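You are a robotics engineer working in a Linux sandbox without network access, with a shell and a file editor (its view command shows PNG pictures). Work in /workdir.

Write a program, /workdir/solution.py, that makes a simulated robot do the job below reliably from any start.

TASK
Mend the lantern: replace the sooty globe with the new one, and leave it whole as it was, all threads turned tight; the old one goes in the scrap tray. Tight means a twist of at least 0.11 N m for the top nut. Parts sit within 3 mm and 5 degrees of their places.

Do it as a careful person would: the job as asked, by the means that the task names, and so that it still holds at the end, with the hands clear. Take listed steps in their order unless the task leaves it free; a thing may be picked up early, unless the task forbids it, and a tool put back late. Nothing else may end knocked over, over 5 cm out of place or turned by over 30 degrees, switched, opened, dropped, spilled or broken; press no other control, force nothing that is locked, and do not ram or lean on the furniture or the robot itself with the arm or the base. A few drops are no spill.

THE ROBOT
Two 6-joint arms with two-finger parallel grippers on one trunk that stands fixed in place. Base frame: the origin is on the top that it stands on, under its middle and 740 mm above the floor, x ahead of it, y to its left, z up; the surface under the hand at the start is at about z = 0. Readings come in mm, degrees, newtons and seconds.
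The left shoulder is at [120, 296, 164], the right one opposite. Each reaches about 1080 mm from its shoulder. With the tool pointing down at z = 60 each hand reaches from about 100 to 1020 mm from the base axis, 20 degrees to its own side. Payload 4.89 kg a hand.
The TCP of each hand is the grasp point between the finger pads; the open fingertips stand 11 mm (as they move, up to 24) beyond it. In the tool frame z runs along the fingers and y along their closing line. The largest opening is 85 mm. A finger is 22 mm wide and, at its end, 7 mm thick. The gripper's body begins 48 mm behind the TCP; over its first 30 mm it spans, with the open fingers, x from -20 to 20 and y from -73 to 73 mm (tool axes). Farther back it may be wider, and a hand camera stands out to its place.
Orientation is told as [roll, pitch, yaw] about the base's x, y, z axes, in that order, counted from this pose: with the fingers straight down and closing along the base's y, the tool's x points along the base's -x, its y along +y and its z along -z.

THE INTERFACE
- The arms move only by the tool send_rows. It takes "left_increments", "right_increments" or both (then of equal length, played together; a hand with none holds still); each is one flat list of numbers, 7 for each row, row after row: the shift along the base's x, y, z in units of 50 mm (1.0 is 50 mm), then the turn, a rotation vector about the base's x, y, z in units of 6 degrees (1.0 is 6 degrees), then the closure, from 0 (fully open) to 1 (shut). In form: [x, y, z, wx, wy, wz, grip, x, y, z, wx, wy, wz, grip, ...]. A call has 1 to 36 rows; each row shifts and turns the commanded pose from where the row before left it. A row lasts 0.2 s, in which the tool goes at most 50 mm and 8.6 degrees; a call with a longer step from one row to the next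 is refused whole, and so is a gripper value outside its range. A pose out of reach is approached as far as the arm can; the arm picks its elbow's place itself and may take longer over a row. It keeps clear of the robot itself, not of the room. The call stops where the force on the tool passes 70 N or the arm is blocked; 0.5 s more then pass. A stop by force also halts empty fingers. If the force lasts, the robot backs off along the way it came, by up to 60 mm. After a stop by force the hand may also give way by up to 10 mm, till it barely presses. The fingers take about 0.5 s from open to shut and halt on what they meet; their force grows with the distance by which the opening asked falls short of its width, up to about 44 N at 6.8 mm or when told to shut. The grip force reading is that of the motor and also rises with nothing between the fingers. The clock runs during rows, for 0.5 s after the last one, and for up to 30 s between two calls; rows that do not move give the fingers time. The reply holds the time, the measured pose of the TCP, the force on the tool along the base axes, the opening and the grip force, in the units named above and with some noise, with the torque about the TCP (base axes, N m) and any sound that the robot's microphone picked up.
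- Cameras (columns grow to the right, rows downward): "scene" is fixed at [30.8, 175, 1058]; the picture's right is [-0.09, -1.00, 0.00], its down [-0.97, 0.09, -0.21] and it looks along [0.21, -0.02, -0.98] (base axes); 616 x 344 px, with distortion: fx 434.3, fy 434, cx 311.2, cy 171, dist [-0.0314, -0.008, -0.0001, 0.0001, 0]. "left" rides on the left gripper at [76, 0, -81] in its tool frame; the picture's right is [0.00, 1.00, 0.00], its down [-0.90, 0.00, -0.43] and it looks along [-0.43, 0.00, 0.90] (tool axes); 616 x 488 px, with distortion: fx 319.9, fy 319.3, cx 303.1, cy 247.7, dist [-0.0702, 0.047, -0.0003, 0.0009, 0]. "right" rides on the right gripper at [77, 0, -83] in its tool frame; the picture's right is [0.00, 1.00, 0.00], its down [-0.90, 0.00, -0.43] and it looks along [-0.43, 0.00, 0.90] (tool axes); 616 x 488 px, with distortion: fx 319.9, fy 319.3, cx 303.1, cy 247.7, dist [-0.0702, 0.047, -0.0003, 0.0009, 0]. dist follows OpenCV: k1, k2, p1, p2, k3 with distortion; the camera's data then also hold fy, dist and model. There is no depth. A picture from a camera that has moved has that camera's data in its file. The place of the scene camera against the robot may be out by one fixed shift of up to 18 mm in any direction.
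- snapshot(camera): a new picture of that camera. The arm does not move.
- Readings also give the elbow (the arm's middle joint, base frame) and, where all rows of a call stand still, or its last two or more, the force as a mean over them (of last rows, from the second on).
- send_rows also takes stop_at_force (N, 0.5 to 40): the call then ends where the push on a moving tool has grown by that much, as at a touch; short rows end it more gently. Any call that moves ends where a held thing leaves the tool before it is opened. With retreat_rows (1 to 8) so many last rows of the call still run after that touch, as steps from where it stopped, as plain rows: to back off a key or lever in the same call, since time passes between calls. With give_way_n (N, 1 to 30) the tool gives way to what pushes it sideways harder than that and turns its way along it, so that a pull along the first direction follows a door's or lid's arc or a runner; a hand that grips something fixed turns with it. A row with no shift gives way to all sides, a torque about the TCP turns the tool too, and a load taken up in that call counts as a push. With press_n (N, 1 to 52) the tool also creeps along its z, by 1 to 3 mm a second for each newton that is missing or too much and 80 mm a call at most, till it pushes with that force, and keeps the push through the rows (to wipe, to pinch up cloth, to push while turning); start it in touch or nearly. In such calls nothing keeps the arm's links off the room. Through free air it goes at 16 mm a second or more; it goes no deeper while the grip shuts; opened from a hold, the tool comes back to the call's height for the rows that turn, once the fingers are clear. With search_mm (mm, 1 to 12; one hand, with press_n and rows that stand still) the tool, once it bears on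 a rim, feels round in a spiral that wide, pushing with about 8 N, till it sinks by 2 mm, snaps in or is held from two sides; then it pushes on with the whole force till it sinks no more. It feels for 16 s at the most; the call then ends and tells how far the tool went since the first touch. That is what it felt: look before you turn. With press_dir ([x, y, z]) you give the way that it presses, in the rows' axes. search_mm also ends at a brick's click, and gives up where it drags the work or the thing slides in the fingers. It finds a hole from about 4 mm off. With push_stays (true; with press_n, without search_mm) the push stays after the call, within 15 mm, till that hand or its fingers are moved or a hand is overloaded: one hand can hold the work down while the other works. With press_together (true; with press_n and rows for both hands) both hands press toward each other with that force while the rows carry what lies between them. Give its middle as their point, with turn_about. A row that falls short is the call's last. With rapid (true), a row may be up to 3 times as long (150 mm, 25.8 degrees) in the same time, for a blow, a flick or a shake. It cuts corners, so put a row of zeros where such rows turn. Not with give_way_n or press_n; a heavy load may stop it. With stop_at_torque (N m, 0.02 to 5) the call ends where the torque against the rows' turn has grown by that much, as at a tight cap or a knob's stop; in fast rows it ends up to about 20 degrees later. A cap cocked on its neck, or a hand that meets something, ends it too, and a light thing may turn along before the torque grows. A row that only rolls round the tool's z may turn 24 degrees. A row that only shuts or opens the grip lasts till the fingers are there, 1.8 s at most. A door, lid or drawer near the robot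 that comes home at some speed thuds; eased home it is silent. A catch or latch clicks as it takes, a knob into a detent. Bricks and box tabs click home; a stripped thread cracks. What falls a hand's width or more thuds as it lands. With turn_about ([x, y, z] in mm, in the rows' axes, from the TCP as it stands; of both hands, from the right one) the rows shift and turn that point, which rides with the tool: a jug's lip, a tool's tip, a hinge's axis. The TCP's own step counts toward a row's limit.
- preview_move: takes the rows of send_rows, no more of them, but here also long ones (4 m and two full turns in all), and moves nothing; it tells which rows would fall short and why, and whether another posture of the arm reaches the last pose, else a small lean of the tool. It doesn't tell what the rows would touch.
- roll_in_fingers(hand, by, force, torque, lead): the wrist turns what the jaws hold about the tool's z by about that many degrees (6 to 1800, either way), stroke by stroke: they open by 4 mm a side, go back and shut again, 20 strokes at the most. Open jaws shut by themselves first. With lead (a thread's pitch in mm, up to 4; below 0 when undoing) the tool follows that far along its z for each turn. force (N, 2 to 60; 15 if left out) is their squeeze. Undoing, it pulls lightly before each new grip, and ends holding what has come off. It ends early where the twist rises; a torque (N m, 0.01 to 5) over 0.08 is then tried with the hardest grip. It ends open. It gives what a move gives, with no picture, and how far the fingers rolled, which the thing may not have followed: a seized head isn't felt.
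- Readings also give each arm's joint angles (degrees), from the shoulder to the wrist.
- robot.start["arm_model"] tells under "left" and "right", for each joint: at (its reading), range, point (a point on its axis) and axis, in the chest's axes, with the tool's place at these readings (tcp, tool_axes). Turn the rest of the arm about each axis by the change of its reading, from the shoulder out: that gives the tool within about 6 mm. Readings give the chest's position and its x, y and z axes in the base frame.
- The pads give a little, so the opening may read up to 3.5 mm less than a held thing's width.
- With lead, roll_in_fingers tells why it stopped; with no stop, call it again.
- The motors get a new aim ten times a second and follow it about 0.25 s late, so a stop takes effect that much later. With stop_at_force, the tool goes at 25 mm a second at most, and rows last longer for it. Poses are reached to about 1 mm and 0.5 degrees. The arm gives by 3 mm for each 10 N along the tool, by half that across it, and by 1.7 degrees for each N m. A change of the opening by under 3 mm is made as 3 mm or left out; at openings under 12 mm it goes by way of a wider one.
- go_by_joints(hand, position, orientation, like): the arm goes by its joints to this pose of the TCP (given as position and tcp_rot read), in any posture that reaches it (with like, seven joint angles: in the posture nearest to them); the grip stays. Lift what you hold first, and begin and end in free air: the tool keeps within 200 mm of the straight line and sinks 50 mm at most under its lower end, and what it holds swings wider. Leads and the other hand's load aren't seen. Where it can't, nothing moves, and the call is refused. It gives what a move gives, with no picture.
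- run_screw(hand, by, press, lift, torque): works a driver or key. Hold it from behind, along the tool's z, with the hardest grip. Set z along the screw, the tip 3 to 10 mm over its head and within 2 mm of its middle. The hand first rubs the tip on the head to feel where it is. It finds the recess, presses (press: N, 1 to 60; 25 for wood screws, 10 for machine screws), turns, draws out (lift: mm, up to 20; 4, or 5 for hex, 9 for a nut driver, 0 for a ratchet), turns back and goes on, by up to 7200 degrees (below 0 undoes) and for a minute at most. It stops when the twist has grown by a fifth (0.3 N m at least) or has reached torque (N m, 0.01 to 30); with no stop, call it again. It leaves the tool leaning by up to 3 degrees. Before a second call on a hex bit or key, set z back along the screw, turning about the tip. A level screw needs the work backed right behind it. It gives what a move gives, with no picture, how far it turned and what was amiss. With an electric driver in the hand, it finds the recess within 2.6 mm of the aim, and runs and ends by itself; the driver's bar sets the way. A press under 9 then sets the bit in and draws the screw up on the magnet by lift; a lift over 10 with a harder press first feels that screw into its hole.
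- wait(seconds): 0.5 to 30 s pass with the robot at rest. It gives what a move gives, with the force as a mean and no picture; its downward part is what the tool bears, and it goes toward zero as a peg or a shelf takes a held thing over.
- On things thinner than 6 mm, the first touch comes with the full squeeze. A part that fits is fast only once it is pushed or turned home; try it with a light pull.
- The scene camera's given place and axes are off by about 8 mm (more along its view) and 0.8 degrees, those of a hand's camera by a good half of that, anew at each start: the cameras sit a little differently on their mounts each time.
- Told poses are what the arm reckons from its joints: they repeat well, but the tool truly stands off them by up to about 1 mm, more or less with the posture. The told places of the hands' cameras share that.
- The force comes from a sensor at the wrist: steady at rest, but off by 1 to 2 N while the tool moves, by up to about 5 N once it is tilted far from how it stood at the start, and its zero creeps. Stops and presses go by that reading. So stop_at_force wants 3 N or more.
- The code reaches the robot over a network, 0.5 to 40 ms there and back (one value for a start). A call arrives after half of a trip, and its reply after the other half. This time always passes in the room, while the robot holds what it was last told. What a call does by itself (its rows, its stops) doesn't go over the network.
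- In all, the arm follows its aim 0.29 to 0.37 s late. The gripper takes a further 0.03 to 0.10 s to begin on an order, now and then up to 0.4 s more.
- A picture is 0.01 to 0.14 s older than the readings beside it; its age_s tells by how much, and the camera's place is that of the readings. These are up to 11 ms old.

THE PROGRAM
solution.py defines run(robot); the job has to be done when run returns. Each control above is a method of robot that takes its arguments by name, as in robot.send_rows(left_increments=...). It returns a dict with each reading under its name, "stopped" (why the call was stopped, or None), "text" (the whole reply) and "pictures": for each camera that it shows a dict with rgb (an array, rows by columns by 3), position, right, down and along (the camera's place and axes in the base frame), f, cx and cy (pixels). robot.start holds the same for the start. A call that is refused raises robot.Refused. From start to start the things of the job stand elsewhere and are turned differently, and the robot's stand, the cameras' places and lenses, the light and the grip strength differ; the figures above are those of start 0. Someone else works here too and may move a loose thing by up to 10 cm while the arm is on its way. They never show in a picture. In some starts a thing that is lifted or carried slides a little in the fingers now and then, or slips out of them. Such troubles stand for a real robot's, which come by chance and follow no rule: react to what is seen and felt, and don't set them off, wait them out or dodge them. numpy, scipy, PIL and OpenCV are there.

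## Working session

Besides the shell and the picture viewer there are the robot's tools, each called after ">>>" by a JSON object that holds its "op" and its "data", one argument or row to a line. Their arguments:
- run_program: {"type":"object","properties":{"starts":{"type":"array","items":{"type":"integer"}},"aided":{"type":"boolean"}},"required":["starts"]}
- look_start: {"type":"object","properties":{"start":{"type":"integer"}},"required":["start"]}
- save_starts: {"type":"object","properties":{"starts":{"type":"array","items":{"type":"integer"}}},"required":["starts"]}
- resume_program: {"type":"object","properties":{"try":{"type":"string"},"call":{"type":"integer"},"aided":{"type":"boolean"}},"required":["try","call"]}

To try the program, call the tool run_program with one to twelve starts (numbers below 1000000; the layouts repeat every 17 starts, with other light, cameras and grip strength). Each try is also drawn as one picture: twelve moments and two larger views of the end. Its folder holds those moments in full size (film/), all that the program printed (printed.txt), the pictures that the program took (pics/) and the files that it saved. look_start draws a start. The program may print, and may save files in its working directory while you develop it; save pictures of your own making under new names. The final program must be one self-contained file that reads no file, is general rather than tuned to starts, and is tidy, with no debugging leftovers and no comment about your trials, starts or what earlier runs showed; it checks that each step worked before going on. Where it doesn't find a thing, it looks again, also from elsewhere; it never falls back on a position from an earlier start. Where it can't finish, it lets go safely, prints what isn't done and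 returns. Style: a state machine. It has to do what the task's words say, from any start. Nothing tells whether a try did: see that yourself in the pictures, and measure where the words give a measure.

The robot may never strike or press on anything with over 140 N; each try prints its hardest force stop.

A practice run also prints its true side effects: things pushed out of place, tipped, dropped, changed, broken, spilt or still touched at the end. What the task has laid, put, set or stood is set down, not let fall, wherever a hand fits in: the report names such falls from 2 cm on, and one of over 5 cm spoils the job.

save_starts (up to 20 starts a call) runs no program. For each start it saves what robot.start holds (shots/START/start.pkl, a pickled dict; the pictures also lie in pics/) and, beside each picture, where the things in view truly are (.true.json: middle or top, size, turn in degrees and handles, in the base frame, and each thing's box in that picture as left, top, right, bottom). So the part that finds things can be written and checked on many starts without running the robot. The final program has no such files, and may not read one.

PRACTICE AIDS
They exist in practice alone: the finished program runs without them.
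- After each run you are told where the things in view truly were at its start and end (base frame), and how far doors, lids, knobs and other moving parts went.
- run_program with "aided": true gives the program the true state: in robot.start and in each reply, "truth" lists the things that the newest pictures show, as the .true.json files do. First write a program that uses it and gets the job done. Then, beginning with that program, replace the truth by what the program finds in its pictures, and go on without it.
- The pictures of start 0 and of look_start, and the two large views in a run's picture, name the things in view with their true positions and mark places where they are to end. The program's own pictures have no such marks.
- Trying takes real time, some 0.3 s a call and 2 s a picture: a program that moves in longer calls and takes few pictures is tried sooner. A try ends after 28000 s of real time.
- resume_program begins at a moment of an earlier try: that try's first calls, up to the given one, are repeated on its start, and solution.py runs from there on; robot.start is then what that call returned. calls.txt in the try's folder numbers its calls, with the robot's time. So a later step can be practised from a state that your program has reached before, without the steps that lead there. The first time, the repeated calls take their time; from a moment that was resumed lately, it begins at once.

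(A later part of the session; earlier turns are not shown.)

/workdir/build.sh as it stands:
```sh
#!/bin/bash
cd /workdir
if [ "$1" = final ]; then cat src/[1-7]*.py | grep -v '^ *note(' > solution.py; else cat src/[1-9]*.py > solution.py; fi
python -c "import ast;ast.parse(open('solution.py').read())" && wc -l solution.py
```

```bash
cd /workdir && cat src/10_head.py src/20_shapes.py src/50_arm.py
```

```text
"""Mend the lantern: swap the sooty globe for the new one and put everything back tight.

The hand cameras find the parts by fitting their turned outlines to the pictures.  A state
machine takes the lantern apart and builds it up again, checking each step by sight and by feel.
Lengths are in mm, angles in degrees, forces in N, twists in N m; places are in the base frame.
"""
import copy
from dataclasses import dataclass, field, replace
from enum import Enum, auto

import cv2
import numpy as np
from scipy.spatial.transform import Rotation

UP = np.array([0.0, 0.0, 1.0])
TOOL_DOWN = np.diag([-1.0, 1.0, -1.0])


class Trouble(Exception):
    """A step has not worked out."""


def turn(vector):
    """The matrix of a rotation vector in degrees."""
    return Rotation.from_rotvec(np.asarray(vector, float), degrees=True).as_matrix()


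def turn_vector(matrix):
    return Rotation.from_matrix(matrix).as_rotvec(degrees=True)


def heading(angle):
    return np.array([np.cos(np.radians(angle)), np.sin(np.radians(angle)), 0.0])


def at_height(place, z):
    return np.array([place[0], place[1], z], float)


def apart(a, b):
    """The level distance between two places."""
    return float(np.hypot(a[0] - b[0], a[1] - b[1]))


def unit(v):
    return v / np.maximum(np.linalg.norm(v, axis=-1, keepdims=True), 1e-9)


def length(v):
    return float(np.linalg.norm(v))


def swing(a, b):
    """The least rotation that takes direction a to direction b, as a vector in degrees."""
    normal = np.cross(a, b)
    return unit(normal) * np.degrees(np.arctan2(length(normal), np.dot(a, b)))


# ---------------------------------------------------------------------------------------------
# The shapes of the things

@dataclass
class Shape:
    """A turned part with its foot at the origin and its axis along z."""
    profile: list                                # (radius, height), from the foot up
    rings: list = field(default_factory=list)    # (radius, height, kind of edge)
    walls: list = field(default_factory=list)    # (radius, from height, to height, kind of edge)
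    signs: list = field(default_factory=list)    # (mark, height, inner radius, outer radius, weight)

    def __post_init__(self):
        discs = [self.profile[0]]
        for a, b in zip(self.profile, self.profile[1:]):
            discs.extend(np.linspace(a, b, int(abs(b[1] - a[1]) // 3) + 2)[1:])
        self.discs = np.array(discs, float)
        self.radius, self.height = self.discs.max(axis=0)


TANK = Shape(
    profile=[(58, 4.5), (58, 6.5), (54.3, 9), (54.3, 33.5), (51, 38), (27, 55), (27, 77), (33, 81), (34.2, 90),
             (5, 90.1), (5, 97), (11, 107), (11, 124), (3, 136), (3, 192), (2, 194)],
    rings=[(58, 4.5, "blue"), (58, 6.5, "blue"), (54.3, 33.5, "blue"), (34.2, 89.8, "unblue")],
    walls=[(54.3, 10, 30, "blue"), (3, 185, 192, "gold")],
    signs=[("blue", 31, 36, 50, 1.0), ("wood", 0, 68, 80, 0.7)])
COLLAR = Shape(profile=[point for point in TANK.profile if point[1] > 60])
GLOBE = Shape(
    profile=[(29.3, 0), (29.3, 70)],
    rings=[(27.5, 70, "rim"), (29.3, 0.9, "glass")],
    walls=[(29.3, 5, 55, "glass")],
    signs=[("ridge", 70, 26.3, 29.5, 1.0)])
SOOTY_GLOBE = Shape(profile=GLOBE.profile, rings=[(27.5, 70, "rim")], signs=GLOBE.signs)
HOOD = Shape(
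    profile=[(49.8, 0), (49.8, 1), (33, 13), (20.5, 14), (20.5, 34), (16.3, 39)],
    rings=[(49.8, 0.8, "blue"), (16, 39.7, "crease"), (3.2, 39.8, "hole")],
    signs=[("blue", 4, 24, 48, 1.0), ("wood", 0, 57, 67, 0.7)])
NUT = Shape(
    profile=[(7.5, 0), (7.5, 3), (11.8, 3.1), (12.4, 5), (12.4, 15), (9, 17.7), (4, 19.6), (0, 20)],
    rings=[(12.4, 15, "gleam"), (11.8, 3.1, "gold")],
    walls=[(12.4, 5, 14, "gold")],
    signs=[("gold", 17, 0, 9, 1.0), ("wood", 0, 26, 40, 1.0)])

# The same parts as they show when they have fallen over.
FALLEN_GLOBE = Shape(
    profile=GLOBE.profile,
    rings=[(29.3, 0.9, "glass"), (29.3, 70, "glass")],
    walls=[(29.3, 4, 35, "glass"), (29.3, 39, 67, "glass")],
    signs=[("grey", 30, 0, 24, 1.0), ("wood", 0, 62, 74, 0.5)])
FALLEN_SOOTY_GLOBE = Shape(
    profile=GLOBE.profile,
    rings=[(29.3, 0.9, "grey"), (29.3, 70, "grey")],
    walls=[(29.3, 4, 35, "grey"), (29.3, 39, 67, "grey")],
    signs=FALLEN_GLOBE.signs)
FALLEN_HOOD = Shape(
    profile=HOOD.profile,
    rings=[(49.8, 0.8, "blue"), (20.5, 34, "blue"), (16.3, 39, "blue")],
    signs=[("blue", 25, 0, 28, 1.0), ("wood", 0, 66, 78, 0.5)])
FALLEN_NUT = Shape(
    profile=NUT.profile,
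    rings=[(7.5, 0, "gold"), (12.2, 3.4, "gold"), (12.4, 15, "gold"), (9, 17.7, "gold"), (4, 19.6, "gold"),
           (4, -0.1, "hole")],
    walls=NUT.walls,
    signs=[("gold", 12, 0, 8, 1.0), ("wood", 0, 26, 40, 0.5)])

RIM_WIDTH = 2.3
VALVE = (54.0, 78.0)   # radius and height within which the lantern's valve and filler cap stay
TRAY_SIZE = np.array([150.0, 120.0, 25.0])
TRAY_FLOOR = 4.0


# ---------------------------------------------------------------------------------------------
# The arms

ROW_SHIFT, ROW_TURN, MOST_ROWS = 50.0, 6.0, 36
OPEN = 85.0
SQUEEZE, FIRM = 5.5, 9.0   # by how much the opening asked falls short of a part's width
TOUCH = 3.5
CRUISE = 320.0             # height of the TCP at which the empty hand passes over everything
PALM = [                   # balls (x, y, z, radius) round the hand, its camera and its plug box
    (0, 0, -72, 24), (0, 0, -115, 40), (0, 0, -160, 42), (0, 0, -200, 45), (0, 0, -242, 55),
    (81, 0, -97, 28), (50, 0, -125, 25), (-47, 0, -93, 17), (-47, 0, -113, 17)]


@dataclass
class Pose:
    """A pose of the TCP: its yaw runs on past half a turn, and its lean is a level rotation vector."""
    position: np.ndarray
    yaw: float
    lean: np.ndarray = field(default_factory=lambda: np.zeros(3))

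    @classmethod
    def of(cls, position, axes, near):
        """The pose with these tool axes whose yaw is nearest to the given one."""
        lean = swing(-UP, axes[:, 2])
        yaw = turn_vector(turn(-lean) @ axes @ TOOL_DOWN)[2]
        return cls(position, near + (yaw - near + 180) % 360 - 180, lean)

    def axes(self):
        return turn(self.lean) @ turn(self.yaw * UP) @ TOOL_DOWN

    def at(self, z):
        return Pose(at_height(self.position, z), self.yaw, self.lean)

    def moved(self, shift=0.0, yaw=0.0):
        return Pose(self.position + shift, self.yaw + yaw, self.lean)

    def backed(self, distance):
        return self.moved(-distance * self.axes()[:, 2])

    def toward(self, other, share):
        return Pose(*(a + share * (b - a) for a, b in
                      ((self.position, other.position), (self.yaw, other.yaw), (self.lean, other.lean))))

    def angle_to(self, other):
        return abs(other.yaw - self.yaw) + length(other.lean - self.lean)

    def distance_to(self, other):
        return length(other.position - self.position)

    def near(self, other, miss):
        return self.distance_to(other) <= miss and self.angle_to(other) <= miss


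@dataclass(eq=False)
class Hold:
    """A way to grip a turned part."""
    radius: float          # where on the part the pads touch
    height: float
    way: float             # the angle from its axis to the side that the hand comes from
    back: float            # how far the TCP stays behind the pads' touch
    width: float           # the opening with the part in it
    pinch: bool = False    # the fingers close in a plane through its axis instead of across it
    anyhow: bool = False   # they take it as if it stood upright, and let it turn between them

    def opening(self):
        return OPEN if self.way == 0 else min(self.width + 32, OPEN)

    def frames(self, body):
        """Each position and axes of the tool that hold the body in this way."""
        if self.anyhow:
            body = Body(body.stack, body.middle() - self.height * UP)
        axis = body.axes[:, 2]
        upward, outward, _ = heading(self.way)
        for spin in range(0, 360, 15):
            out, across = body.axes @ heading(spin), body.axes @ heading(spin + 90)
            z = -upward * axis - outward * out
            closing = np.cross(z, across) if self.pinch else across
            for y in (closing, -closing)[:2 if self.way % 180 else 1]:
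                yield (body.foot + self.radius * out + self.height * axis - self.back * z,
                       np.column_stack([np.cross(y, z), y, z]))


class Arm:
    """One arm: `aim` is the pose last asked of it, `pose` the one it reports."""

    def __init__(self, robot, side, headroom):
        self.robot, self.side, self.headroom = robot, side, headroom
        self.base = at_height(robot.start["arm_model"][side]["point"][0], 0)
        self.outward = np.sign(self.base[1])
        self.home = Pose(np.array([370.0, 440.0 * self.outward, 400.0]), 0.0)
        self.mount, self.calibrated = np.zeros(6), False
        self.asked_gap = OPEN
        self.hold = None
        self.load = None   # what it carries, as a Body in tool axes
        self.aim = self.home
        self._read(robot.start)
        self.aim = self.pose

    def _read(self, reply):
        def reading(name):
            return np.array(reply[f"{self.side}_{name}"], float)

        rotation = Rotation.from_euler("xyz", reading("tcp_rot"), degrees=True).as_matrix()
        self.pose = Pose.of(reading("position"), rotation @ TOOL_DOWN, self.aim.yaw)
        self.force, self.twist = reading("force"), float(reading("ft_torque")[2])
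        self.gap, self.squeeze = float(reading("finger_gap")), float(reading("finger_force"))

    def look(self):
        picture = self.robot.snapshot(camera=self.side)["pictures"][self.side]
        return View(picture, self.mount, (self.pose.position, self.pose.axes(), self.gap))

    # What it holds

    def has_hold(self):
        return self.squeeze > 5 and abs(self.gap - self.hold.width) < min(4, 0.7 * self.hold.width)

    def carried(self, pose=None):
        """The load as a body in the base frame."""
        pose = pose or self.pose
        axes = pose.axes()
        return Body(self.load.stack, pose.position + axes @ self.load.foot, axes @ self.load.axes)

    def carry(self, body):
        axes = self.pose.axes()
        self.load = Body(body.stack, (body.foot - self.pose.position) @ axes, axes.T @ body.axes)

    def pose_for(self, spot, yaw, most_lean=90.0):
        """The pose that stands the load on the spot, as nearly upright as that much lean allows."""
        level = Pose(spot, yaw)
        axis = self.carried(level).axes[:, 2]
        lean = swing(axis if axis[2] > -0.9 else level.axes()[:, 0], UP)
        pose = Pose(spot, yaw, unit(lean) * min(length(lean), most_lean))
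        body = self.carried(pose)
        return pose.moved(spot - (body.foot if body.tilt() < 1 else body.spot()))

    # Its own shape

    def bearing(self, place):
        """The way that the arm points when its wrist hangs over this place."""
        x, y, _ = place - self.base
        sidestep = np.arcsin(min(134 / np.hypot(x, y), 1.0))
        return float(np.degrees(np.arctan2(y, x) + self.outward * sidestep))

    def roll(self, pose):
        """About how far the last joint is turned in this pose."""
        return pose.yaw - self.bearing(pose.position)

    def balls(self, pose, gap=OPEN):
        """Balls (x, y, z, radius) that cover the hand, the wrist and the end of the forearm."""
        tip, axes = fingertip(gap), pose.axes()
        finger = [(11, gap / 2 + 3, tip, 0), (-11, gap / 2 + 3, tip, 0), (0, gap / 2 + 2, tip - 10, 8),
                  (0, gap / 2 + 10, tip - 38, 18), (0, gap / 7 + 40, -60, 23)]
        hand = np.array([(x, side * y, z, radius) for x, y, z, radius in finger for side in (-1, 1)] + PALM)
        hand[:, :3] = pose.position + hand[:, :3] @ axes.T
        centre = pose.position - 242 * axes[:, 2]
        ahead, beside = heading(self.bearing(centre)), heading(self.bearing(centre) + 90)
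        joint = centre - 100 * unit(np.cross(axes[:, 2], beside))
        wrist = [(*joint + across * self.outward * beside + back * (0.5 * UP - 0.87 * ahead), radius)
                 for across, back, radius in ((0, 0, 55), (70, 0, 55), (140, 0, 60), (130, 90, 50), (130, 180, 50))]
        return np.vstack([hand, wrist])

    def crowds_other_arm(self, pose):
        """Whether the hand comes near the other one, which waits at the mirror image of this one's home."""
        own, other = self.balls(pose), self.balls(self.home) * [1, -1, 1, 1]
        gaps = np.linalg.norm(own[:, None, :3] - other[:, :3], axis=-1) - own[:, 3:] - other[:, 3]
        return gaps.min() < 30

    # Moving

    def _rows(self, path):
        rows = []
        for a, b in zip([self.aim] + path, path):
            rows += [*(b.position - a.position) / ROW_SHIFT, *turn_vector(b.axes() @ a.axes().T) / ROW_TURN,
                     np.clip(1 - self.asked_gap / OPEN, 0, 1)]
        return {f"{self.side}_increments": [float(number) for number in rows]}

    def _divide(self, poses, step, angle):
        path = []
        for a, b in zip([self.aim] + poses, poses):
            count = int(max(a.distance_to(b) / step, a.angle_to(b) / angle)) + 1
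            path += [a.toward(b, (i + 1) / count) for i in range(count)]
        return path

    def _route(self, pose):
        """Round the arm's base to the pose: high over everything, but with a load no higher than need be."""
        start, end = self.aim.at(0), pose.at(0)
        ways = np.array([start.position, end.position])[:, :2] - self.base[:2]
        reaches, angles = np.hypot(*ways.T), np.degrees(np.arctan2(ways[:, 1], ways[:, 0]))
        span = start.distance_to(end) + 1.5 * start.angle_to(end)
        shares = np.linspace(0, 1, int(span / 24 if self.load else abs(angles[1] - angles[0]) / 20) + 2)
        places = [self.base + np.interp(s, (0, 1), reaches) * heading(np.interp(s, (0, 1), angles)) for s in shares]
        track = [replace(start.toward(end, share), position=place) for share, place in zip(shares, places)]
        if self.load:
            needs = np.array([self.headroom(self.balls(p, self.gap), self.carried(p)) for p in track])
            needs = np.minimum(needs, CRUISE + self.load.foot[2])
            needs[[0, -1]] = np.maximum(needs[[0, -1]], [self.aim.position[2], pose.position[2]])
            heights = (needs - 3 * span * np.abs(shares[:, None] - shares)).max(axis=1)
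        else:
            heights = np.interp(shares, (0, 1), np.maximum([self.aim.position[2], pose.position[2]], CRUISE))
        return [p.at(z) for p, z in zip(track, heights)] + [pose]

    def can_reach(self, *poses):
        """Whether the arm gets to the first pose by its route, on to the others and up again."""
        route, back = self._route(poses[0]), poses[-1].backed(55)
        way_out = [back, back.at(CRUISE)] if back.position[2] < CRUISE else []
        path = self._divide([*route[:-2:len(route) // 12 + 1], *route[-2:], *poses[1:], *way_out], 500, 45)
        if any(self.crowds_other_arm(pose) for pose in path):
            return False
        try:
            return "short" not in self.robot.preview_move(**self._rows(path))["text"]
        except self.robot.Refused:
            return False

    def move(self, *poses, step=40.0, angle=8.0, **guards):
        """Go through the poses by step mm or angle degrees a row; tell whether it was stopped."""
        path = self._divide(list(poses), step, angle)
        path.append(path[-1])
        stopped = False
        while path and not stopped:
            part, path = path[:MOST_ROWS], path[MOST_ROWS:]
            reply = self.robot.send_rows(**self._rows(part), **guards)
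            stopped = bool(reply["stopped"])
            self.aim = part[-1]
            self._read(reply)
        if stopped or "press_n" in guards:
            self.aim = Pose(at_height(self.aim.position, self.pose.position[2]), self.pose.yaw, self.aim.lean)
        if not self.aim.near(self.pose, 2.0):
            self.aim = self.pose
        if self.load and not self.has_hold():
            raise Trouble(f"the part has slipped out of the {self.side} hand")
        return stopped

    def go(self, *poses, **pace):
        """Move through free air, and make sure of arriving."""
        for way in (poses, poses[-1:]):
            if self.move(*way, **pace):
                raise Trouble(f"the {self.side} hand was stopped on its way")
            if self.pose.near(poses[-1], 2.0):
                return
            if not self.pose.near(poses[-1], 15.0):
                break
        raise Trouble(f"the {self.side} hand falls short")

    def settle(self, pose):
        """Make a short move, and take up what is left of the miss."""
        self.move(pose)
        for _ in range(2):
            if self.pose.distance_to(pose) > 0.7:
                self.aim = Pose(self.pose.position, self.aim.yaw, self.aim.lean)
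                self.move(pose)

    def rise(self):
        """Take the empty hand straight up, or toward its base if the other arm is in the way."""
        if self.aim.position[2] < CRUISE - 2:
            top = Pose(at_height(self.aim.position, CRUISE), self.aim.yaw)
            self.move(self.aim.at(CRUISE), top)
            if not self.pose.near(top, 15.0):
                self.go(top.moved(80 * unit(self.base - top.at(0).position)))

    def travel(self, pose):
        if not self.aim.near(pose, 0.5):
            if not self.load:
                self.rise()
            self.go(*self._route(pose), step=30.0 if self.load else 45.0)

    def feel(self, pose, step, force=TOUCH):
        """Go slowly to the pose; tell whether something was met first."""
        return self.move(pose, step=step, stop_at_force=force)

    def grip(self, gap):
        if gap != self.asked_gap:
            self.asked_gap = gap
            self.move(self.aim)

    def let_go(self):
        self.load = None
        self.grip(self.hold.opening() if self.hold else OPEN)
```

```bash
cd /workdir && cat src/30_vision.py src/40_search.py
```

```text
# ---------------------------------------------------------------------------------------------
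# Pictures

def fingertip(gap):
    """How far the fingertips stand beyond the TCP at this opening."""
    return float(np.interp(gap, [0, 25, 41, 58, 70, 85], [24.4, 24.3, 22.7, 19.6, 16.4, 11.0]))


class View:
    """A picture with its camera's place, which `mount` (shift and turn in its own axes) corrects."""

    def __init__(self, picture, mount, tool):
        self.picture, self.mount, self.tool = picture, mount, tool
        axes = np.array([picture["right"], picture["down"], picture["along"]], float).T
        self.axes = Rotation.from_matrix(axes).as_matrix()
        self.rgb = cv2.GaussianBlur(np.asarray(picture["rgb"], np.float32), (0, 0), 0.6)
        self.clear = self._beside_fingers()
        self.rgb *= self._white_balance()

    def camera(self, mount=None):
        mount = self.mount if mount is None else mount
        return self.picture["position"] + self.axes @ mount[:3], self.axes @ turn(mount[3:])

    def project(self, points, mount=None):
        eye, axes = self.camera(mount)
        local = (points - eye) @ axes
        depth = np.maximum(local[..., 2], 1e-3)
        x, y = np.clip(local[..., 0] / depth, -2, 2), np.clip(local[..., 1] / depth, -2, 2)
        p = self.picture
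        k1, k2, p1, p2, k3 = p.get("dist", (0, 0, 0, 0, 0))
        r2 = x * x + y * y
        gain = 1 + r2 * (k1 + r2 * (k2 + r2 * k3))
        column = p["f"] * (x * gain + 2 * p1 * x * y + p2 * (r2 + 2 * x * x)) + p["cx"]
        row = p.get("fy", p["f"]) * (y * gain + p1 * (r2 + 2 * y * y) + 2 * p2 * x * y) + p["cy"]
        return np.stack([column, row], axis=-1)

    def sample(self, image, pixels):
        pixels = pixels.astype(np.float32)
        return cv2.remap(image, pixels[..., 0], pixels[..., 1], cv2.INTER_LINEAR)

    def without(self, bodies):
        """The same view, blind where these bodies stand."""
        view = copy.copy(self)
        view.clear = self.clear.copy()
        circle = np.array([heading(angle) for angle in range(0, 360, 15)])
        for body in bodies:
            for shape, z in body.stack:
                local = np.vstack([(radius + 2.5) * circle + (z + height) * UP for radius, height in shape.profile])
                pixels = self.project(body.foot + local @ body.axes.T).round().astype(np.int32)
                cv2.fillConvexPoly(view.clear, cv2.convexHull(pixels), 0)
        return view

    def _beside_fingers(self):
        """1 where the picture shows the room, 0 on the hand's own fingers and at its border."""
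        clear = np.zeros(self.rgb.shape[:2], np.uint8)
        clear[3:-3, 3:-3] = 1
        position, axes, gap = self.tool
        tip, inner = fingertip(gap) + 1, gap / 2 - 0.5
        boxes = [((-12, 12), (inner, inner + 9), (tip - 40, tip)),
                 ((-12, 12), (inner + 2, inner + 20), (tip - 55, tip - 17)),
                 ((-21, 21), (inner + 2, inner + 42), (-60, tip - 42)),
                 ((-40, 21), (0, 76), (-60, -46))]
        for xs, ys, zs in boxes:
            for side in (-1, 1):
                corners = np.array([(x, side * y, z) for x in xs for y in ys for z in zs])
                pixels = self.project(position + corners @ axes.T).round().astype(np.int32)
                cv2.fillConvexPoly(clear, cv2.convexHull(pixels), 0)
        return clear.astype(np.float32)

    def _white_balance(self):
        """Gains that give the wooden top the same colour under any light."""
        pixels = self.rgb[self.clear > 0][::7]
        red, green, blue = pixels.T
        wood = pixels[(red > 1.18 * green) & (red > 1.25 * blue) & (blue > 0.5 * green) & (red > 40)]
        if len(wood) < 500:
            return np.ones(3, np.float32)
        return (WOOD_COLOUR / np.median(wood, axis=0)).astype(np.float32)


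WOOD_COLOUR = np.array([140.0, 96.0, 78.0])


def blueness(rgb):
    return (rgb[..., 2] - rgb[..., 0]) / (rgb[..., 2] + rgb[..., 0] + 12)


def goldness(rgb):
    return (rgb[..., 1] - rgb[..., 2]) / (rgb[..., 1] + rgb[..., 2] + 16)


def woodness(rgb):
    red, green, blue = rgb[..., 0], rgb[..., 1], rgb[..., 2]
    return (red > 1.17 * green) & (red > 1.28 * blue) & (goldness(rgb) < 0.25) & (red > 35)


# ---------------------------------------------------------------------------------------------
# Fitting outlines

@dataclass
class Body:
    """Shapes stacked on one axis, each at its height over the body's foot."""
    stack: list
    foot: np.ndarray
    axes: np.ndarray = field(default_factory=lambda: np.eye(3))
    support: float = 0.0

    def moved(self, change):
        """The body shifted by change[:3] and leaned by change[3:5] about its foot."""
        return Body(self.stack, self.foot + change[:3], self.axes @ turn([change[3], change[4], 0.0]))

    def tilt(self):
        return float(np.degrees(np.arccos(np.clip(self.axes[2, 2], -1, 1))))

    def middle(self):
        return self.foot + self.stack[0][0].height / 2 * self.axes[:, 2]

    def slices(self):
        """Upright columns (x, y, radius, top, bottom) that cover it slice by slice."""
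        radii, heights = np.vstack([shape.discs + [0, z] for shape, z in self.stack]).T
        x, y, z = (self.foot + heights[:, None] * self.axes[:, 2]).T
        rise = radii * length(self.axes[:2, 2])
        return np.column_stack([x, y, radii, z + rise, z - rise])

    def top(self):
        return float(self.slices()[:, 3].max())

    def bottom(self):
        return float(self.slices()[:, 4].min())

    def spot(self):
        """The place under its middle, level with its lowest point."""
        return at_height(self.middle(), self.bottom())

    def blocks(self, eye, points, stack, beyond=False):
        """Which sight lines meet these of its shapes before their point (or also beyond it)."""
        start, way = (eye - self.foot) @ self.axes, (points - eye) @ self.axes
        climb = np.where(np.abs(way[:, 2:]) < 1e-6, 1e-6, way[:, 2:])
        nearest = -way[:, :2] @ start[:2, None] / (1e-9 + (way[:, :2] ** 2).sum(axis=1, keepdims=True))
        blocked = np.zeros(len(points), bool)
        for shape, z in stack:
            radii, heights = (shape.discs + [0, z]).T
            share = np.hstack([(heights - start[2]) / climb, nearest])
            limit = np.hstack([np.tile(radii, (len(points), 1)),
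                               np.interp(start[2] + nearest * climb, heights, radii, 0, 0)])
            inside = np.hypot(start[0] + share * way[:, :1], start[1] + share * way[:, 1:2]) < limit
            blocked |= (inside & (share > 0) & (beyond | (share < 0.995))).any(axis=1)
        return blocked


SILHOUETTES = ("blue", "gold", "glass", "grey")   # kinds of edge that have the room behind them


def outline(body, view):
    """The body's edges that the view should show: (kind, points in its axes, pixels, normals, scale)."""
    eye, frame = view.camera()[0], body.axes
    local_eye = (eye - body.foot) @ frame
    edges = []
    for shape, z in body.stack:
        curves = []
        for radius, height, kind in shape.rings:
            angles = np.linspace(0, 2 * np.pi, int(20 + 1.4 * radius), endpoint=False)
            out = np.stack([np.cos(angles), np.sin(angles), 0 * angles], axis=1)
            curves.append((kind, radius * out + (z + height) * UP, out, np.cross(UP, out)))
        for radius, low, high, kind in shape.walls:
            distance = np.hypot(*local_eye[:2])
            if distance > radius + 15:
                bearing = np.degrees(np.arctan2(local_eye[1], local_eye[0]))
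                spread = np.degrees(np.arccos(radius / distance))
                out = np.repeat([heading(bearing - spread), heading(bearing + spread)], 8, axis=0)
                heights = z + np.tile(np.linspace(low, high, 8), 2)
                curves.append((kind, radius * out + heights[:, None] * UP, out, np.tile(UP, (16, 1))))
        for kind, local, out, along in curves:
            points, out, along = body.foot + local @ frame.T, out @ frame.T, along @ frame.T
            sight = unit(points - eye)
            across = unit(np.cross(along, sight))
            across *= np.sign((across * out).sum(axis=1, keepdims=True))
            pixels = view.project(points)
            tangents = unit(view.project(points + along) - pixels)
            normals = np.stack([tangents[:, 1], -tangents[:, 0]], axis=1)
            scale = ((view.project(points + out) - pixels) * normals).sum(axis=1)
            normals *= np.sign(scale)[:, None]
            beside = points + 0.35 * across
            others = [part for part in body.stack if part[0] is not shape]
            hidden = body.blocks(eye, beside, others, beyond=kind == "blue")
            if kind == "unblue":
                hidden |= body.blocks(eye, beside, [(COLLAR, z)], beyond=True)
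            else:
                hidden |= body.blocks(eye, beside, [(shape, z)], beyond=kind in SILHOUETTES)
            hidden |= view.sample(view.clear, pixels[None])[0] < 1
            if not hidden.all():
                keep = ~hidden
                edges.append((kind, local[keep], pixels[keep], normals[keep], np.abs(scale[keep])))
    return edges


def find_edges(view, kind, pixels, normals, scale, span):
    """The offset along each normal, within span pixels, of an edge of this kind; NaN for none."""
    offsets = np.arange(-span - 1, span + 1.01, 0.5)
    tangents = np.stack([-normals[:, 1], normals[:, 0]], axis=1)

    def colours(shift):
        line = pixels[:, None] + (offsets + np.reshape(shift, (-1, 1)))[..., None] * normals[:, None]
        return sum(view.sample(view.rgb, line + side * tangents[:, None]) for side in (-1, 0, 1)) / 3

    if kind == "rim":
        half = np.maximum(RIM_WIDTH * scale / 2, 1.0)
        rise = (colours(-half + 0.7) - colours(-half - 0.7))[..., 1:].mean(axis=-1)
        fall = (colours(half - 0.7) - colours(half + 0.7))[..., 1:].mean(axis=-1)
        strength = np.sqrt(np.maximum(rise, 0) * np.maximum(fall, 0))
    else:
        drop, inner, outer = colours(-0.7) - colours(0.7), colours(-2.0), colours(2.0)
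        if kind == "blue":
            strength = (drop[..., 2] - drop[..., 0]) * ((blueness(inner) > 0.1) & (blueness(outer) < 0.1))
        elif kind == "unblue":
            strength = (drop[..., 0] - drop[..., 2]) * ((blueness(inner) < 0.2) & (blueness(outer) > 0.25))
        elif kind == "gold":
            contrast = (goldness(inner) > 0.2) & (goldness(outer) < np.minimum(0.22, goldness(inner) - 0.1))
            shine = (goldness(inner) > 0.1) & (inner[..., 1] > np.maximum(1.35 * outer[..., 1], 140))
            strength = np.linalg.norm(drop, axis=-1) * (contrast | shine)
        elif kind == "gleam":
            strength = (drop[..., 1] - 0.6 * drop[..., 2]) * (goldness(inner) > 0.2)
        elif kind == "glass":
            strength = drop[..., 2] * (blueness(inner) > blueness(outer) + 0.03)
        elif kind == "grey":
            strength = np.linalg.norm(drop, axis=-1) * (np.abs(blueness(inner)) < 0.2)
        elif kind == "hole":
            strength = np.linalg.norm(drop, axis=-1) * (inner.max(axis=-1) < 0.5 * outer.max(axis=-1))
        else:
            strength = np.linalg.norm(drop, axis=-1) * ((blueness(inner) > 0.1) & (blueness(outer) > 0.1))
    weight = np.exp(-0.5 * (offsets / (1.2 * span)) ** 2)
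    best = 1 + (strength * weight)[:, 1:-1].argmax(axis=1)
    before, peak, after = (strength[np.arange(len(best)), best + i] for i in (-1, 0, 1))
    fine = np.clip(0.5 * (before - after) / np.minimum(before - 2 * peak + after, -1e-6), -1, 1)
    return np.where(peak > 3.0, offsets[best] + 0.5 * fine, np.nan)


ON_TABLE = np.array([30.0, 30.0, 0.0, 0.0, 0.0])
ANY_WAY = np.array([30.0, 30.0, 10.0, 20.0, 20.0])
MOUNT_DOUBT = np.array([4.0, 4.0, 10.0, 0.5, 0.5, 0.5])


def fit(body, views, doubt=ON_TABLE, spans=(9, 5, 3, 2), calibrate=False):
    """The body moved to where its outline lies on the views' edges, with the share that does.

    doubt tells how far its foot (x, y, z) and lean may be off.  With calibrate, the mount that
    the views share is corrected as well.
    """
    doubt = np.concatenate([doubt, MOUNT_DOUBT if calibrate else np.zeros(6)])
    free = np.flatnonzero(doubt)
    change = np.zeros(11)
    change[5:] = views[0].mount if calibrate else 0
    misses, expected = np.zeros(0), 0
    for span in spans:
        matches, expected = [], 0
        for view in views:
            for kind, local, pixels, normals, scale in outline(body.moved(change), view):
                offsets = find_edges(view, kind, pixels, normals, scale, span)
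                ok = np.isfinite(offsets)
                expected += len(ok)
                matches.append((view, local[ok], pixels[ok] + offsets[ok, None] * normals[ok], normals[ok]))
        if sum(len(match[1]) for match in matches) < 8:
            return replace(body, support=0.0)

        def residuals(x):
            frame = body.axes @ turn([x[3], x[4], 0.0])
            mount = x[5:] if calibrate else None
            return np.concatenate([
                ((view.project(body.foot + x[:3] + local @ frame.T, mount) - found) * normals).sum(axis=1)
                for view, local, found, normals in matches])

        misses = residuals(change)
        slopes = np.stack([(residuals(change + 0.01 * np.eye(11)[i]) - misses) / 0.01 for i in free], axis=1)
        step = np.zeros(len(free))
        for width in (span, span / 2, span / 3, span / 4, span / 4):
            weights = 1 / (1 + ((misses + slopes @ step) / width) ** 2)
            normal = slopes.T @ (slopes * weights[:, None]) + np.diag(doubt[free] ** -2.0)
            step = -np.linalg.solve(normal, slopes.T @ (misses * weights) + change[free] / doubt[free] ** 2)
        change[free] += step
        misses = misses + slopes @ step
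        if calibrate:
            views[0].mount[:] = change[5:]
    found = body.moved(change)
    found.support = float((np.abs(misses) < 1.0).sum() / max(expected, 20))
    return found


# ---------------------------------------------------------------------------------------------
# Searching

SURE, LIKELY = 0.6, 0.35   # shares of an outline that lie on edges of the picture
WORK_AREA = (np.array([-100.0, -520.0]), np.array([700.0, 760.0]))


def area_round(place, reach):
    return place[:2] - reach, place[:2] + reach


class Chart:
    """A level grid over an area, on which views are laid out as seen from above."""

    def __init__(self, area, cell):
        self.cell = cell
        x, y = (np.arange(low, high, cell) for low, high in zip(*area))
        self.places = np.stack([*np.meshgrid(x, y, indexing="ij"), np.zeros((len(x), len(y)))], axis=-1)

    def mark(self, view, name, z):
        """How strongly each cell at height z shows the mark (0 to 1), and whether it is in view."""
        pixels = view.project(self.places + z * UP)
        rgb, seen = view.sample(view.rgb, pixels), view.sample(view.clear, pixels)
        if name == "ridge":
            light = rgb[..., 1:].mean(axis=-1)
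            shown = np.clip((light - cv2.medianBlur(light.clip(0, 255).astype(np.uint8), 7)) / 15, 0, 1)
        else:
            shown = {"blue": lambda: blueness(rgb) > 0.2, "gold": lambda: goldness(rgb) > 0.25,
                     "wood": lambda: woodness(rgb),
                     "grey": lambda: (np.abs(blueness(rgb) - 0.02) < 0.15) & (rgb[..., 1] > 30)}[name]()
        return shown * seen, seen

    def offsets(self, reach):
        steps = self.cell * np.arange(-int(reach / self.cell), int(reach / self.cell) + 1)
        return np.meshgrid(steps, steps, indexing="ij")

    @staticmethod
    def share(marked, patch, least_seen=0.5):
        """For each cell, the marked share of the patch round it; 0 where too little is in view."""
        patch = patch.astype(np.float32) / patch.sum()
        shown, seen = (cv2.filter2D(m.astype(np.float32), -1, patch, borderType=cv2.BORDER_CONSTANT)
                       for m in marked)
        return np.clip(shown / np.maximum(seen, least_seen), 0, 1)

    def peaks(self, score, count, least, spacing=25):
        """The best cells as (place, score), each some way from the others."""
        score, found = score.copy(), []
        while len(found) < count and score.max() > least:
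            place = self.places[np.unravel_index(score.argmax(), score.shape)]
            found.append((place, float(score.max())))
            score[self.distances(place) < spacing] = 0
        return found

    def distances(self, place):
        return np.linalg.norm(self.places[..., :2] - place[:2], axis=-1)


def candidates(view, stack, area, z=0.0):
    """The likeliest (place, score) in the area for these stacked shapes, standing at height z."""
    chart, found = Chart(area, 2.0), []
    for shape, level in stack:
        score = 1.0
        for name, height, inner, outer, weight in shape.signs:
            radius = np.hypot(*chart.offsets(outer))
            ring = (radius >= inner) & (radius <= outer)
            share = chart.share(chart.mark(view, name, z + level + height), ring, 0.7)
            score = score * (0.15 + 0.85 * share) ** weight
        found += [(at_height(place, z), value) for place, value in chart.peaks(score, 3, 0.35)]
    return found


def resting(body):
    """The doubt of a body that rests on a level top: it may be anywhere and, if it lies, turned any way."""
    return ON_TABLE + [0, 0, 0, 20 if 1 < body.tilt() < 179 else 0, 0]


def try_guesses(guesses, view):
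    """Those guesses whose outline the view bears out, each moved to fit; the best first."""
    fits = [(fit(guess, [view], resting(guess) + [0, 0, 6, 0, 0], (12, 9, 6, 4, 3, 2)), guess) for guess in guesses]
    found = [replace(body, foot=at_height(body.foot, guess.foot[2])) for body, guess in fits if body.support > LIKELY]
    return sorted(found, key=lambda body: -body.support)


def wrong_way_up(body, views):
    """Whether the views belie this guess at a nut that rests on an end: only its underside has a hole."""
    if 30 < body.tilt() < 150:
        return False
    circle = np.array([heading(angle) for angle in range(0, 360, 30)]) @ body.axes.T
    end = body.foot + (19 if body.tilt() < 90 else 0) * body.axes[:, 2]
    middle, ring = (sum(view.sample(view.rgb * view.clear[..., None], view.project(end + radius * circle)[None]).sum()
                        for view in views) for radius in (1.2, 6.0))
    return (middle < 0.62 * ring) != (body.tilt() > 90)


def find_tray(view, area):
    """The grey oblong on the wood: its middle, how well the view shows it, and how it is turned."""
    chart = Chart(area, 4.0)
    grey, wood = chart.mark(view, "grey", TRAY_SIZE[2] - 5), chart.mark(view, "wood", TRAY_SIZE[2] - 5)
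    x, y = chart.offsets(130)
    best = (None, 0.0, 0)
    for angle in range(0, 180, 6):
        c, s, _ = heading(angle)
        beyond = np.maximum(np.abs(c * x + s * y) - TRAY_SIZE[0] / 2, np.abs(c * y - s * x) - TRAY_SIZE[1] / 2)
        score = chart.share(grey, (beyond < 0) & (beyond > -25), 0.6)
        score *= chart.share(wood, (beyond > 4) & (beyond < 24), 0.6)
        if score.max() > best[1]:
            best = (*chart.peaks(score, 1, 0.0)[0], angle)
    return best


def gather(sightings):
    """The places on which (place, weight) sightings agree, with their summed weights, heaviest first."""
    found = []
    while sightings:
        groups = [[s for s in sightings if apart(s[0], centre[0]) < 25] for centre in sightings]
        places, weights = zip(*max(groups, key=lambda group: sum(weight for _, weight in group)))
        found.append((np.average(places, axis=0, weights=weights), sum(weights)))
        sightings = [s for s in sightings if not any(s[0] is place for place in places)]
    return found


def bare_wood(views, chart):
    """The cells in which some view shows the bare top."""
    bare = np.zeros(chart.places.shape[:2], bool)
    for view in views:
        bare |= cv2.erode(chart.mark(view, "wood", 0)[0], np.ones((2, 2), np.uint8)) > 0.9
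    return bare
```

```bash
cd /workdir && cat src/60_bench.py src/90_dev.py
```

```text
# ---------------------------------------------------------------------------------------------
# What stands where

class Where(Enum):
    TABLE = auto()     # loose, anywhere
    LANTERN = auto()   # in its place on the lantern
    ROD = auto()       # round the lantern's rod, but not put there properly
    TRAY = auto()
    HAND = auto()
    LOST = auto()


@dataclass(eq=False)
class Thing:
    name: str
    shape: Shape
    where: Where
    seat: float = 0.0       # height of its foot on the lantern
    holds: list = ()        # the first is the usual one, from its top
    fallen: Shape = None
    rests: tuple = ()       # the tilts at which it can come to rest after a fall
    place: np.ndarray = None
    axes: np.ndarray = None   # None while it stands upright

    def grip(self):
        """The height of the TCP over its foot in the usual hold."""
        return self.holds[0].height + self.holds[0].back

    def shape_at(self, axes):
        return self.shape if axes is None or axes[2, 2] > 0.7 else self.fallen


NUT_HOLDS = [Hold(0, 11, 0, 16, 25), Hold(0, 12, 25, 18, 25), Hold(0, 13, 65, 18, 25), Hold(0, 12, 45, 20, 25),
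             Hold(0, 13, 90, 17, 25), Hold(0, 8, 135, 20, 25), Hold(0, 8, 155, 18, 25), Hold(0, 12, 115, 18, 25),
             Hold(0, 8, 180, 18, 25), Hold(0, 10, 90, 16, 20, pinch=True),
             *(Hold(0, 10, way, 16, 23, anyhow=True) for way in (0, 25, 40))]
HOOD_HOLDS = [Hold(0, 24, 0, 15.5, 41), Hold(0, 29, 25, 14, 41), Hold(44, 4.8, 126, 17, 3, pinch=True)]
GLOBE_HOLDS = [Hold(0, 52, 0, 16, 57), *(Hold(0, 40, way, 2, 57) for way in (90, 65, 115)),
               *(Hold(0, 50, way, 8, 57) for way in (25, 45)), Hold(0, 58, 90, 2, 57), Hold(0, 12, 90, 2, 57),
               Hold(25, 35, 90, 8, 70, pinch=True)]

ROD_TOP = TANK.height
TALLEST = 270.0
LEEWAY = 27.0              # more than a part can slide down in the fingers and still be held
MAST = np.array(           # upright columns (x, y, radius, top) that cover the camera mast
    [(0, 0, 50, 45), (-15, 0, 28, 900), (57, 17, 10, 132), (57, -17, 10, 132)]
    + [(x, 0, 27, 132) for x in range(-85, 41, 25)], float)


class Bench:
    """The robot's knowledge of the table."""

    def __init__(self):
        self.tank = Thing("lantern", TANK, Where.TABLE)
        self.old = Thing("sooty globe", SOOTY_GLOBE, Where.LANTERN, 84, GLOBE_HOLDS, FALLEN_SOOTY_GLOBE, (90,))
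        self.new = Thing("new globe", GLOBE, Where.TABLE, 84, GLOBE_HOLDS, FALLEN_GLOBE, (90,))
        self.hood = Thing("hood", HOOD, Where.LANTERN, 145, HOOD_HOLDS, FALLEN_HOOD, (135, 180))
        self.nut = Thing("top nut", NUT, Where.LANTERN, 184, NUT_HOLDS, FALLEN_NUT, (90, 180))
        self.parts = [self.old, self.new, self.hood, self.nut]
        self.tray, self.tray_turn = None, 0
        self.chart = Chart(WORK_AREA, 5.0)
        self.bare = None
        self.strangers = np.zeros((0, 4))

    def that_are(self, *wheres):
        return [thing for thing in [self.tank] + self.parts if thing.where in wheres]

    def standing(self):
        return [thing for thing in self.that_are(Where.TABLE, Where.ROD, Where.TRAY) if thing.place is not None]

    def stack(self, thing):
        riders = self.that_are(Where.LANTERN) if thing is self.tank else []
        return [(thing.shape_at(thing.axes), 0)] + [(part.shape, part.seat) for part in riders]

    def body(self, thing):
        if thing.where is Where.LANTERN:
            return Body([(thing.shape, 0)], self.tank.place + thing.seat * UP)
        return Body(self.stack(thing), thing.place, np.eye(3) if thing.axes is None else thing.axes)

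    def bearer(self, part):
        """The thing whose place tells where the part is."""
        return self.tank if part.where is Where.LANTERN else part

    def together(self, thing):
        """The thing and what it is threaded on."""
        return [thing, self.tank] if thing.where in (Where.LANTERN, Where.ROD) else [thing]

    def alone(self, thing, view):
        """The view, blind to the other things."""
        return view.without([self.body(other) for other in self.standing() if other not in self.together(thing)])

    def in_tray(self, place, margin):
        offset = (place - self.tray) @ turn(self.tray_turn * UP)
        return bool((np.abs(offset[:2]) < TRAY_SIZE[:2] / 2 - margin).all())

    # The order of work

    def undone(self):
        """The parts that are not yet in their places, in the order in which they go there."""
        return [part for part in self.parts if part.where is not (Where.TRAY if part is self.old else Where.LANTERN)]

    def next_part(self):
        """The part that is due, or else the topmost one in its way."""
        due, threaded = self.undone()[0], self.that_are(Where.LANTERN, Where.ROD)
        if due is self.old and due not in threaded:
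            return due
        return ([due] + [part for part in self.parts[self.parts.index(due):] if part in threaded])[-1]

    def goal(self, part):
        """Where the TCP has to take the part; None for a part that is only to be put aside."""
        if part is self.old:
            return at_height(self.tray, TRAY_FLOOR + part.grip())
        return at_height(self.tank.place, part.seat + part.grip()) if self.undone()[0] is part else None

    # Finding things

    def follow(self, thing, view, least):
        """Find the thing near its last place; tell how far it is from there, or None."""
        view, known = self.alone(thing, view), self.body(thing)
        if sum(len(edge[1]) for edge in outline(known, view)) < 15:   # it is hidden from here
            return 0.0
        body = fit(known, [view])
        if body.support < SURE and thing.axes is None and thing.where is not Where.ROD:
            found = candidates(view, body.stack, area_round(thing.place, 200), thing.place[2])
            bodies = [body] + [fit(replace(known, foot=place), [view]) for place, _ in found]
            body = max(bodies, key=lambda b: b.support)
        if body.support < least:
            return None
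        thing.place = body.foot
        return apart(body.foot, known.foot)

    def sight(self, thing, view):
        shift = self.follow(thing, view, LIKELY if thing.axes is None else 0.2)
        if shift is None:
            if thing is not self.tank:
                thing.where = Where.LOST
            raise Trouble(f"the {thing.name} is not as it was")
        return shift

    def glance(self, view, but):
        """Keep up with any other loose part that has been moved."""
        for part in self.parts:
            if part.where is Where.TABLE and part is not but:
                self.follow(part, view, 0.75)

    def sight_tray(self, view):
        place, score, angle = find_tray(view, area_round(self.tray, 260))
        note("tray", place, score, angle)
        if score < 0.6:
            raise Trouble("the tray is not where it was")
        shift, self.tray, self.tray_turn = apart(place, self.tray), place, angle
        return shift

    def search(self, thing, views):
        """Find the thing standing anywhere on the table; tell whether that worked."""
        doubt, stack, sightings = np.array([30.0, 30.0, 6.0, 0.0, 0.0]), self.stack(thing), []
        for view in views:
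            view = self.alone(thing, view)
            bodies = [fit(Body(stack, place), [view], doubt, (9, 6, 4, 3, 2, 2))
                      for place, _ in candidates(view, stack, WORK_AREA)]
            best = max(bodies, key=lambda body: body.support, default=None)
            if best and best.support > LIKELY:
                sightings.append((at_height(best.foot, 0), best.support))
        for place, weight in gather(sightings)[:1]:
            if weight > SURE:
                thing.place = place
                return True
        return False

    def search_tray(self, views):
        sightings = [found for found in (find_tray(view, WORK_AREA) for view in views) if found[1] > 0.8]
        for place, weight in gather([found[:2] for found in sightings])[:1]:
            if weight > 0.85:
                self.tray, self.tray_turn = place, min(sightings, key=lambda found: apart(found[0], place))[2]
                return True
        return False

    def glimpses(self, part, views, area):
        """Places on the table that show the colours and the outline of a lost part, the likeliest first."""
        sightings = []
        for view in views:
            view = self.alone(part, view)
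            marks = [found for shape in (part.shape, part.fallen) for found in candidates(view, [(shape, 0)], area)]
            for place, _ in gather(marks):
                for body in try_guesses(list(self.guesses(part, place)), view)[:1]:
                    sightings.append((body.spot(), body.support ** 3))
        note("glimpses", [(place[:2].round(), round(weight, 2)) for place, weight in gather(sightings)[:5]])
        return [place for place, weight in gather(sightings)
                if weight > 0.1 and self.bare[self.chart.distances(place) < 110].any()]

    def guesses(self, part, place):
        """The ways in which a part may have come to rest at this place."""
        on_rod, floor = part.where is Where.ROD, TRAY_FLOOR if self.in_tray(place, 0) else 0
        for tilt in (0, *((20,) if on_rod else part.rests)):
            for azimuth in range(0, 360, 60 if on_rod else 30) if tilt % 180 else [0]:
                axes = turn(azimuth * UP) @ turn([0, tilt, 0])
                body = Body([(part.shape_at(axes), 0)], np.zeros(3), axes)
                for level in (part.seat, part.seat + 8, min(part.seat + 30, ROD_TOP)) if on_rod else [floor]:
                    yield replace(body, foot=at_height(place, level) - body.spot())

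    def map_table(self, views):
        """Note where the top is bare; whatever else stands ahead of the robot counts as tall."""
        self.bare = bare_wood(views, self.chart)
        strange = ~self.bare & (self.chart.places[..., 0] > 170) & (self.chart.distances(self.tray) > 115)
        for thing in self.standing():
            strange &= self.chart.distances(thing.place) > thing.shape.radius + 30
        strange = cv2.morphologyEx(strange.astype(np.uint8), cv2.MORPH_OPEN, np.ones((5, 5), np.uint8))
        rim = self.chart.places[cv2.morphologyEx(strange, cv2.MORPH_GRADIENT, np.ones((2, 2), np.uint8)) > 0][::2]
        self.strangers = np.column_stack([rim[:, :2], np.full((len(rim), 2), (5.0, TALLEST))])

    # Room to work in

    def columns(self, but=()):
        """Upright columns (x, y, radius, top) that cover all but these things."""
        columns = [MAST, self.strangers] + [self.body(t).slices()[:, :4] for t in self.standing() if t not in but]
        if self.tank.place is not None and self.tank not in but:
            columns.append([*self.tank.place[:2], *VALVE])
        if self.tray is not None:
            rim = np.array([(a, b, 0) for a in np.linspace(-1, 1, 13) for b in (-1, 1)])
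            rim = self.tray + np.vstack([rim, rim[:, [1, 0, 2]]]) * TRAY_SIZE / 2 @ turn(-self.tray_turn * UP)
            columns.append(np.column_stack([rim[:, :2], np.full((len(rim), 2), (7.0, TRAY_SIZE[2]))]))
        return np.vstack(columns)

    def clearance(self, balls, but=()):
        columns = self.columns(but)
        level = np.linalg.norm(balls[:, None, :2] - columns[:, :2], axis=-1) - columns[:, 2]
        above = balls[:, 2:3] - columns[:, 3]
        gaps = np.where(above > 0, np.hypot(np.maximum(level, 0), above), level)
        return float((gaps - balls[:, 3:]).min())

    def headroom(self, balls, load):
        """How far a hand and its load have to be raised to pass well clear of the table and all on it."""
        columns, slices = self.columns(), load.slices()
        places = np.vstack([balls[:, :2], slices[:, :2]])
        radii = np.append(balls[:, 3], slices[:, 2])
        bottoms = np.append(balls[:, 2] - balls[:, 3], slices[:, 4])
        level = np.linalg.norm(places[:, None] - columns[:, :2], axis=-1) - columns[:, 2] - radii[:, None]
        return float((np.where(level < 25, columns[:, 3], 0).max(axis=1) + LEEWAY - bottoms).max())

    def free_spots(self, part, users, arms):
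        """Bare places with room round them, in the users' reach and crowded by no arm; the best first."""
        chart = self.chart
        room = cv2.distanceTransform(np.pad(self.bare, 1).astype(np.uint8), cv2.DIST_L2, 5)[1:-1, 1:-1] * chart.cell
        for x, y, radius, top in self.columns():
            if top != TALLEST:
                room = np.minimum(room, chart.distances((x, y)) - radius - 0.1 * min(top, 300))
        score = np.minimum(room, 110) - 0.1 * chart.distances(self.tank.place) + 200
        score[room < part.shape.radius + 25] = 0
        for arm in arms:
            reach = chart.distances(arm.base)
            score[(reach < 330) | (reach > (640 if arm in users else np.inf))] = 0
        return [place for place, _ in chart.peaks(score, 12, 0.0, 60)]




# ---- development only ----
import pickle as _pickle, sys as _sys, time as _time, traceback as _tb
np.set_printoptions(precision=2, suppress=True, linewidth=200)
_LOG, _TXT = [], []
def note(*a):
    _TXT.append("      * " + " ".join(f"{x:.2f}" if isinstance(x, float) else str(x) for x in a))
_print = print
def print(*a):
    note("PRINT", *a); _print(*a)
class _Spy:
    def __init__(s, r):
        s._r, s.start, s.Refused = r, r.start, r.Refused
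        _LOG.append(("start", {}, s._slim(r.start)))
    def _slim(s, r):
        r = dict(r); r["pictures"] = {k: {a: b for a, b in p.items() if a != "rgb"} for k, p in (r.get("pictures") or {}).items()}
        return r
    def __getattr__(s, name):
        def call(**k):
            f, who = _sys._getframe(1), []
            while f and f.f_code.co_name != "run":
                if not f.f_code.co_name.startswith("<"): who.append(f.f_code.co_name)
                f = f.f_back
            try: r = getattr(s._r, name)(**k)
            except s.Refused as e:
                _LOG.append((name, k, str(e))); note("REFUSED", name, e); raise
            _LOG.append((name, k, s._slim(r)))
            who = "/".join(who[::-1]); n = len(_LOG) - 1
            h = k.get("camera") or ("left" if "left_increments" in k else "right")
            if name == "send_rows":
                g = {a: b for a, b in k.items() if "incr" not in a}
                _TXT.append(f"{n} {r['time']} {who} {h[0]} x{len(k[h+'_increments'])//7} {g or ''} {r[h+'_position']} {r[h+'_tcp_rot']} F{r[h+'_force']} T{r[h+'_ft_torque'][2]} g{r[h+'_finger_gap']}/{r[h+'_finger_force']} " + (str(r["stopped"])[:150] if r["stopped"] else "") + " ".join(l for l in r["text"].split("\n") if "sound" in l or "heard" in l))
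            elif name == "snapshot":
                _TXT.append(f"{n} {who} SNAP {h} " + " ".join(f"{t['name'].split()[-1] if 'globe' not in t['name'] else t['name'][:3]}{[round(v,1) for v in t['centre']]}y{t['yaw']:.0f}t{t['tilt']}" for t in r.get("truth") or [] if "centre" in t and "leaf" not in t["name"]))
            elif "short" in r["text"]:
                _TXT.append(f"{n} {who} PREVIEW {r['text'][:200]}")
            return r
        return call
MOST_TROUBLES = 6
_fit = fit
def fit(body, views, *a, **k):
    b = _fit(body, views, *a, **k); who = _sys._getframe(1)
    who = who.f_back.f_code.co_name if who.f_code.co_name.startswith("<") else who.f_code.co_name
    up = _sys._getframe(1); names = []
    while up and len(names) < 4: names.append(up.f_code.co_name); up = up.f_back
    if "try_guesses" in names[:2] or "search" in names[:2] or ("glance" in names and apart(b.foot, body.foot) < 8) or (b.support < 0.3 and ("glance" in names or who == "examine")): return b
    note("fit", who, f"v{len(views)}", len(body.stack), int(body.stack[0][0].radius), b.foot, "d", b.foot - body.foot, "lean", swing(UP, b.axes[:, 2])[:2], "sup", b.support, *(["mount", views[0].mount] if a[2:] and a[2] else []))
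    return b
def run(robot):
    t = _time.time()
    try: Job(_Spy(robot)).run()
    except Exception:
        note(_tb.format_exc()); raise
    finally:
        open("log.txt", "w").write("\n".join(_TXT) + "\n"); _pickle.dump(_LOG, open("log.pkl", "wb"))
        _print(len(_LOG), "calls", round(_time.time() - t), "s")
```

```bash
cd /workdir && ./build.sh && cat ed.py lg.py
```

```text
1816 solution.py
def sub(p,*pairs):
    p='/workdir/src/'+p; s=open(p).read()
    for a,b in zip(pairs[::2],pairs[1::2]):
        assert s.count(a)==1,(p,s.count(a),a)
        s=s.replace(a,b)
    open(p,'w').write(s)
import sys,re,glob
d=sorted(glob.glob(f'/workdir/runs/{sys.argv[1]}*'))[0]; a=int(sys.argv[2]) if len(sys.argv)>2 else 0; b=int(sys.argv[3]) if len(sys.argv)>3 else 10**6
n=0; seen={}
for l in open(d+'/log.txt'):
    l=l.rstrip()
    m=re.match(r'(\d+) ',l)
    if m: n=int(m[1])
    if ' SNAP ' in l:
        h,t=l.split(' SNAP '); items=re.findall(r'(\w+)(\[[^]]*\]y-?\d+t\d+)',t)
        ch=[k+v.replace('.0','').replace(' ','') for k,v in items if seen.get(k)!=v]; seen.update(items)
        l=h.split()[0]+' '+h.split()[1].split('/')[0]+'..'+h.split('/')[-2][-9:]+' SNAP '+' '.join(ch)
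    if not a<=n<=b: continue
    if '* fit' in l:
        s=float(l.split('sup ')[1].split()[0])
        if s<0.3 and 'd [' in l and 'look_past' not in l: continue
        l=l.replace('lean [0. 0.] ','').replace('      * fit','  *')
    l=re.sub(r'stopped in row (\d+).*?: the (\w+ \w+).*',r'STOP \1 \2',l)
    l=l.replace('/move ',' ').replace('stop_at_force','saf').replace('stop_at_torque','sat').replace("'",'').replace(', ',',').replace('/travel/go','/tr')
    l=re.sub(r'^(\d+) [\d.]+ (\w+)/(?:\w+/)+(\w+/\w+) ',r'\1 \2../\3 ',l)
    l=re.sub(r' +',' ',l)
    print(l[:int(sys.argv[4]) if len(sys.argv)>4 else 170])
```

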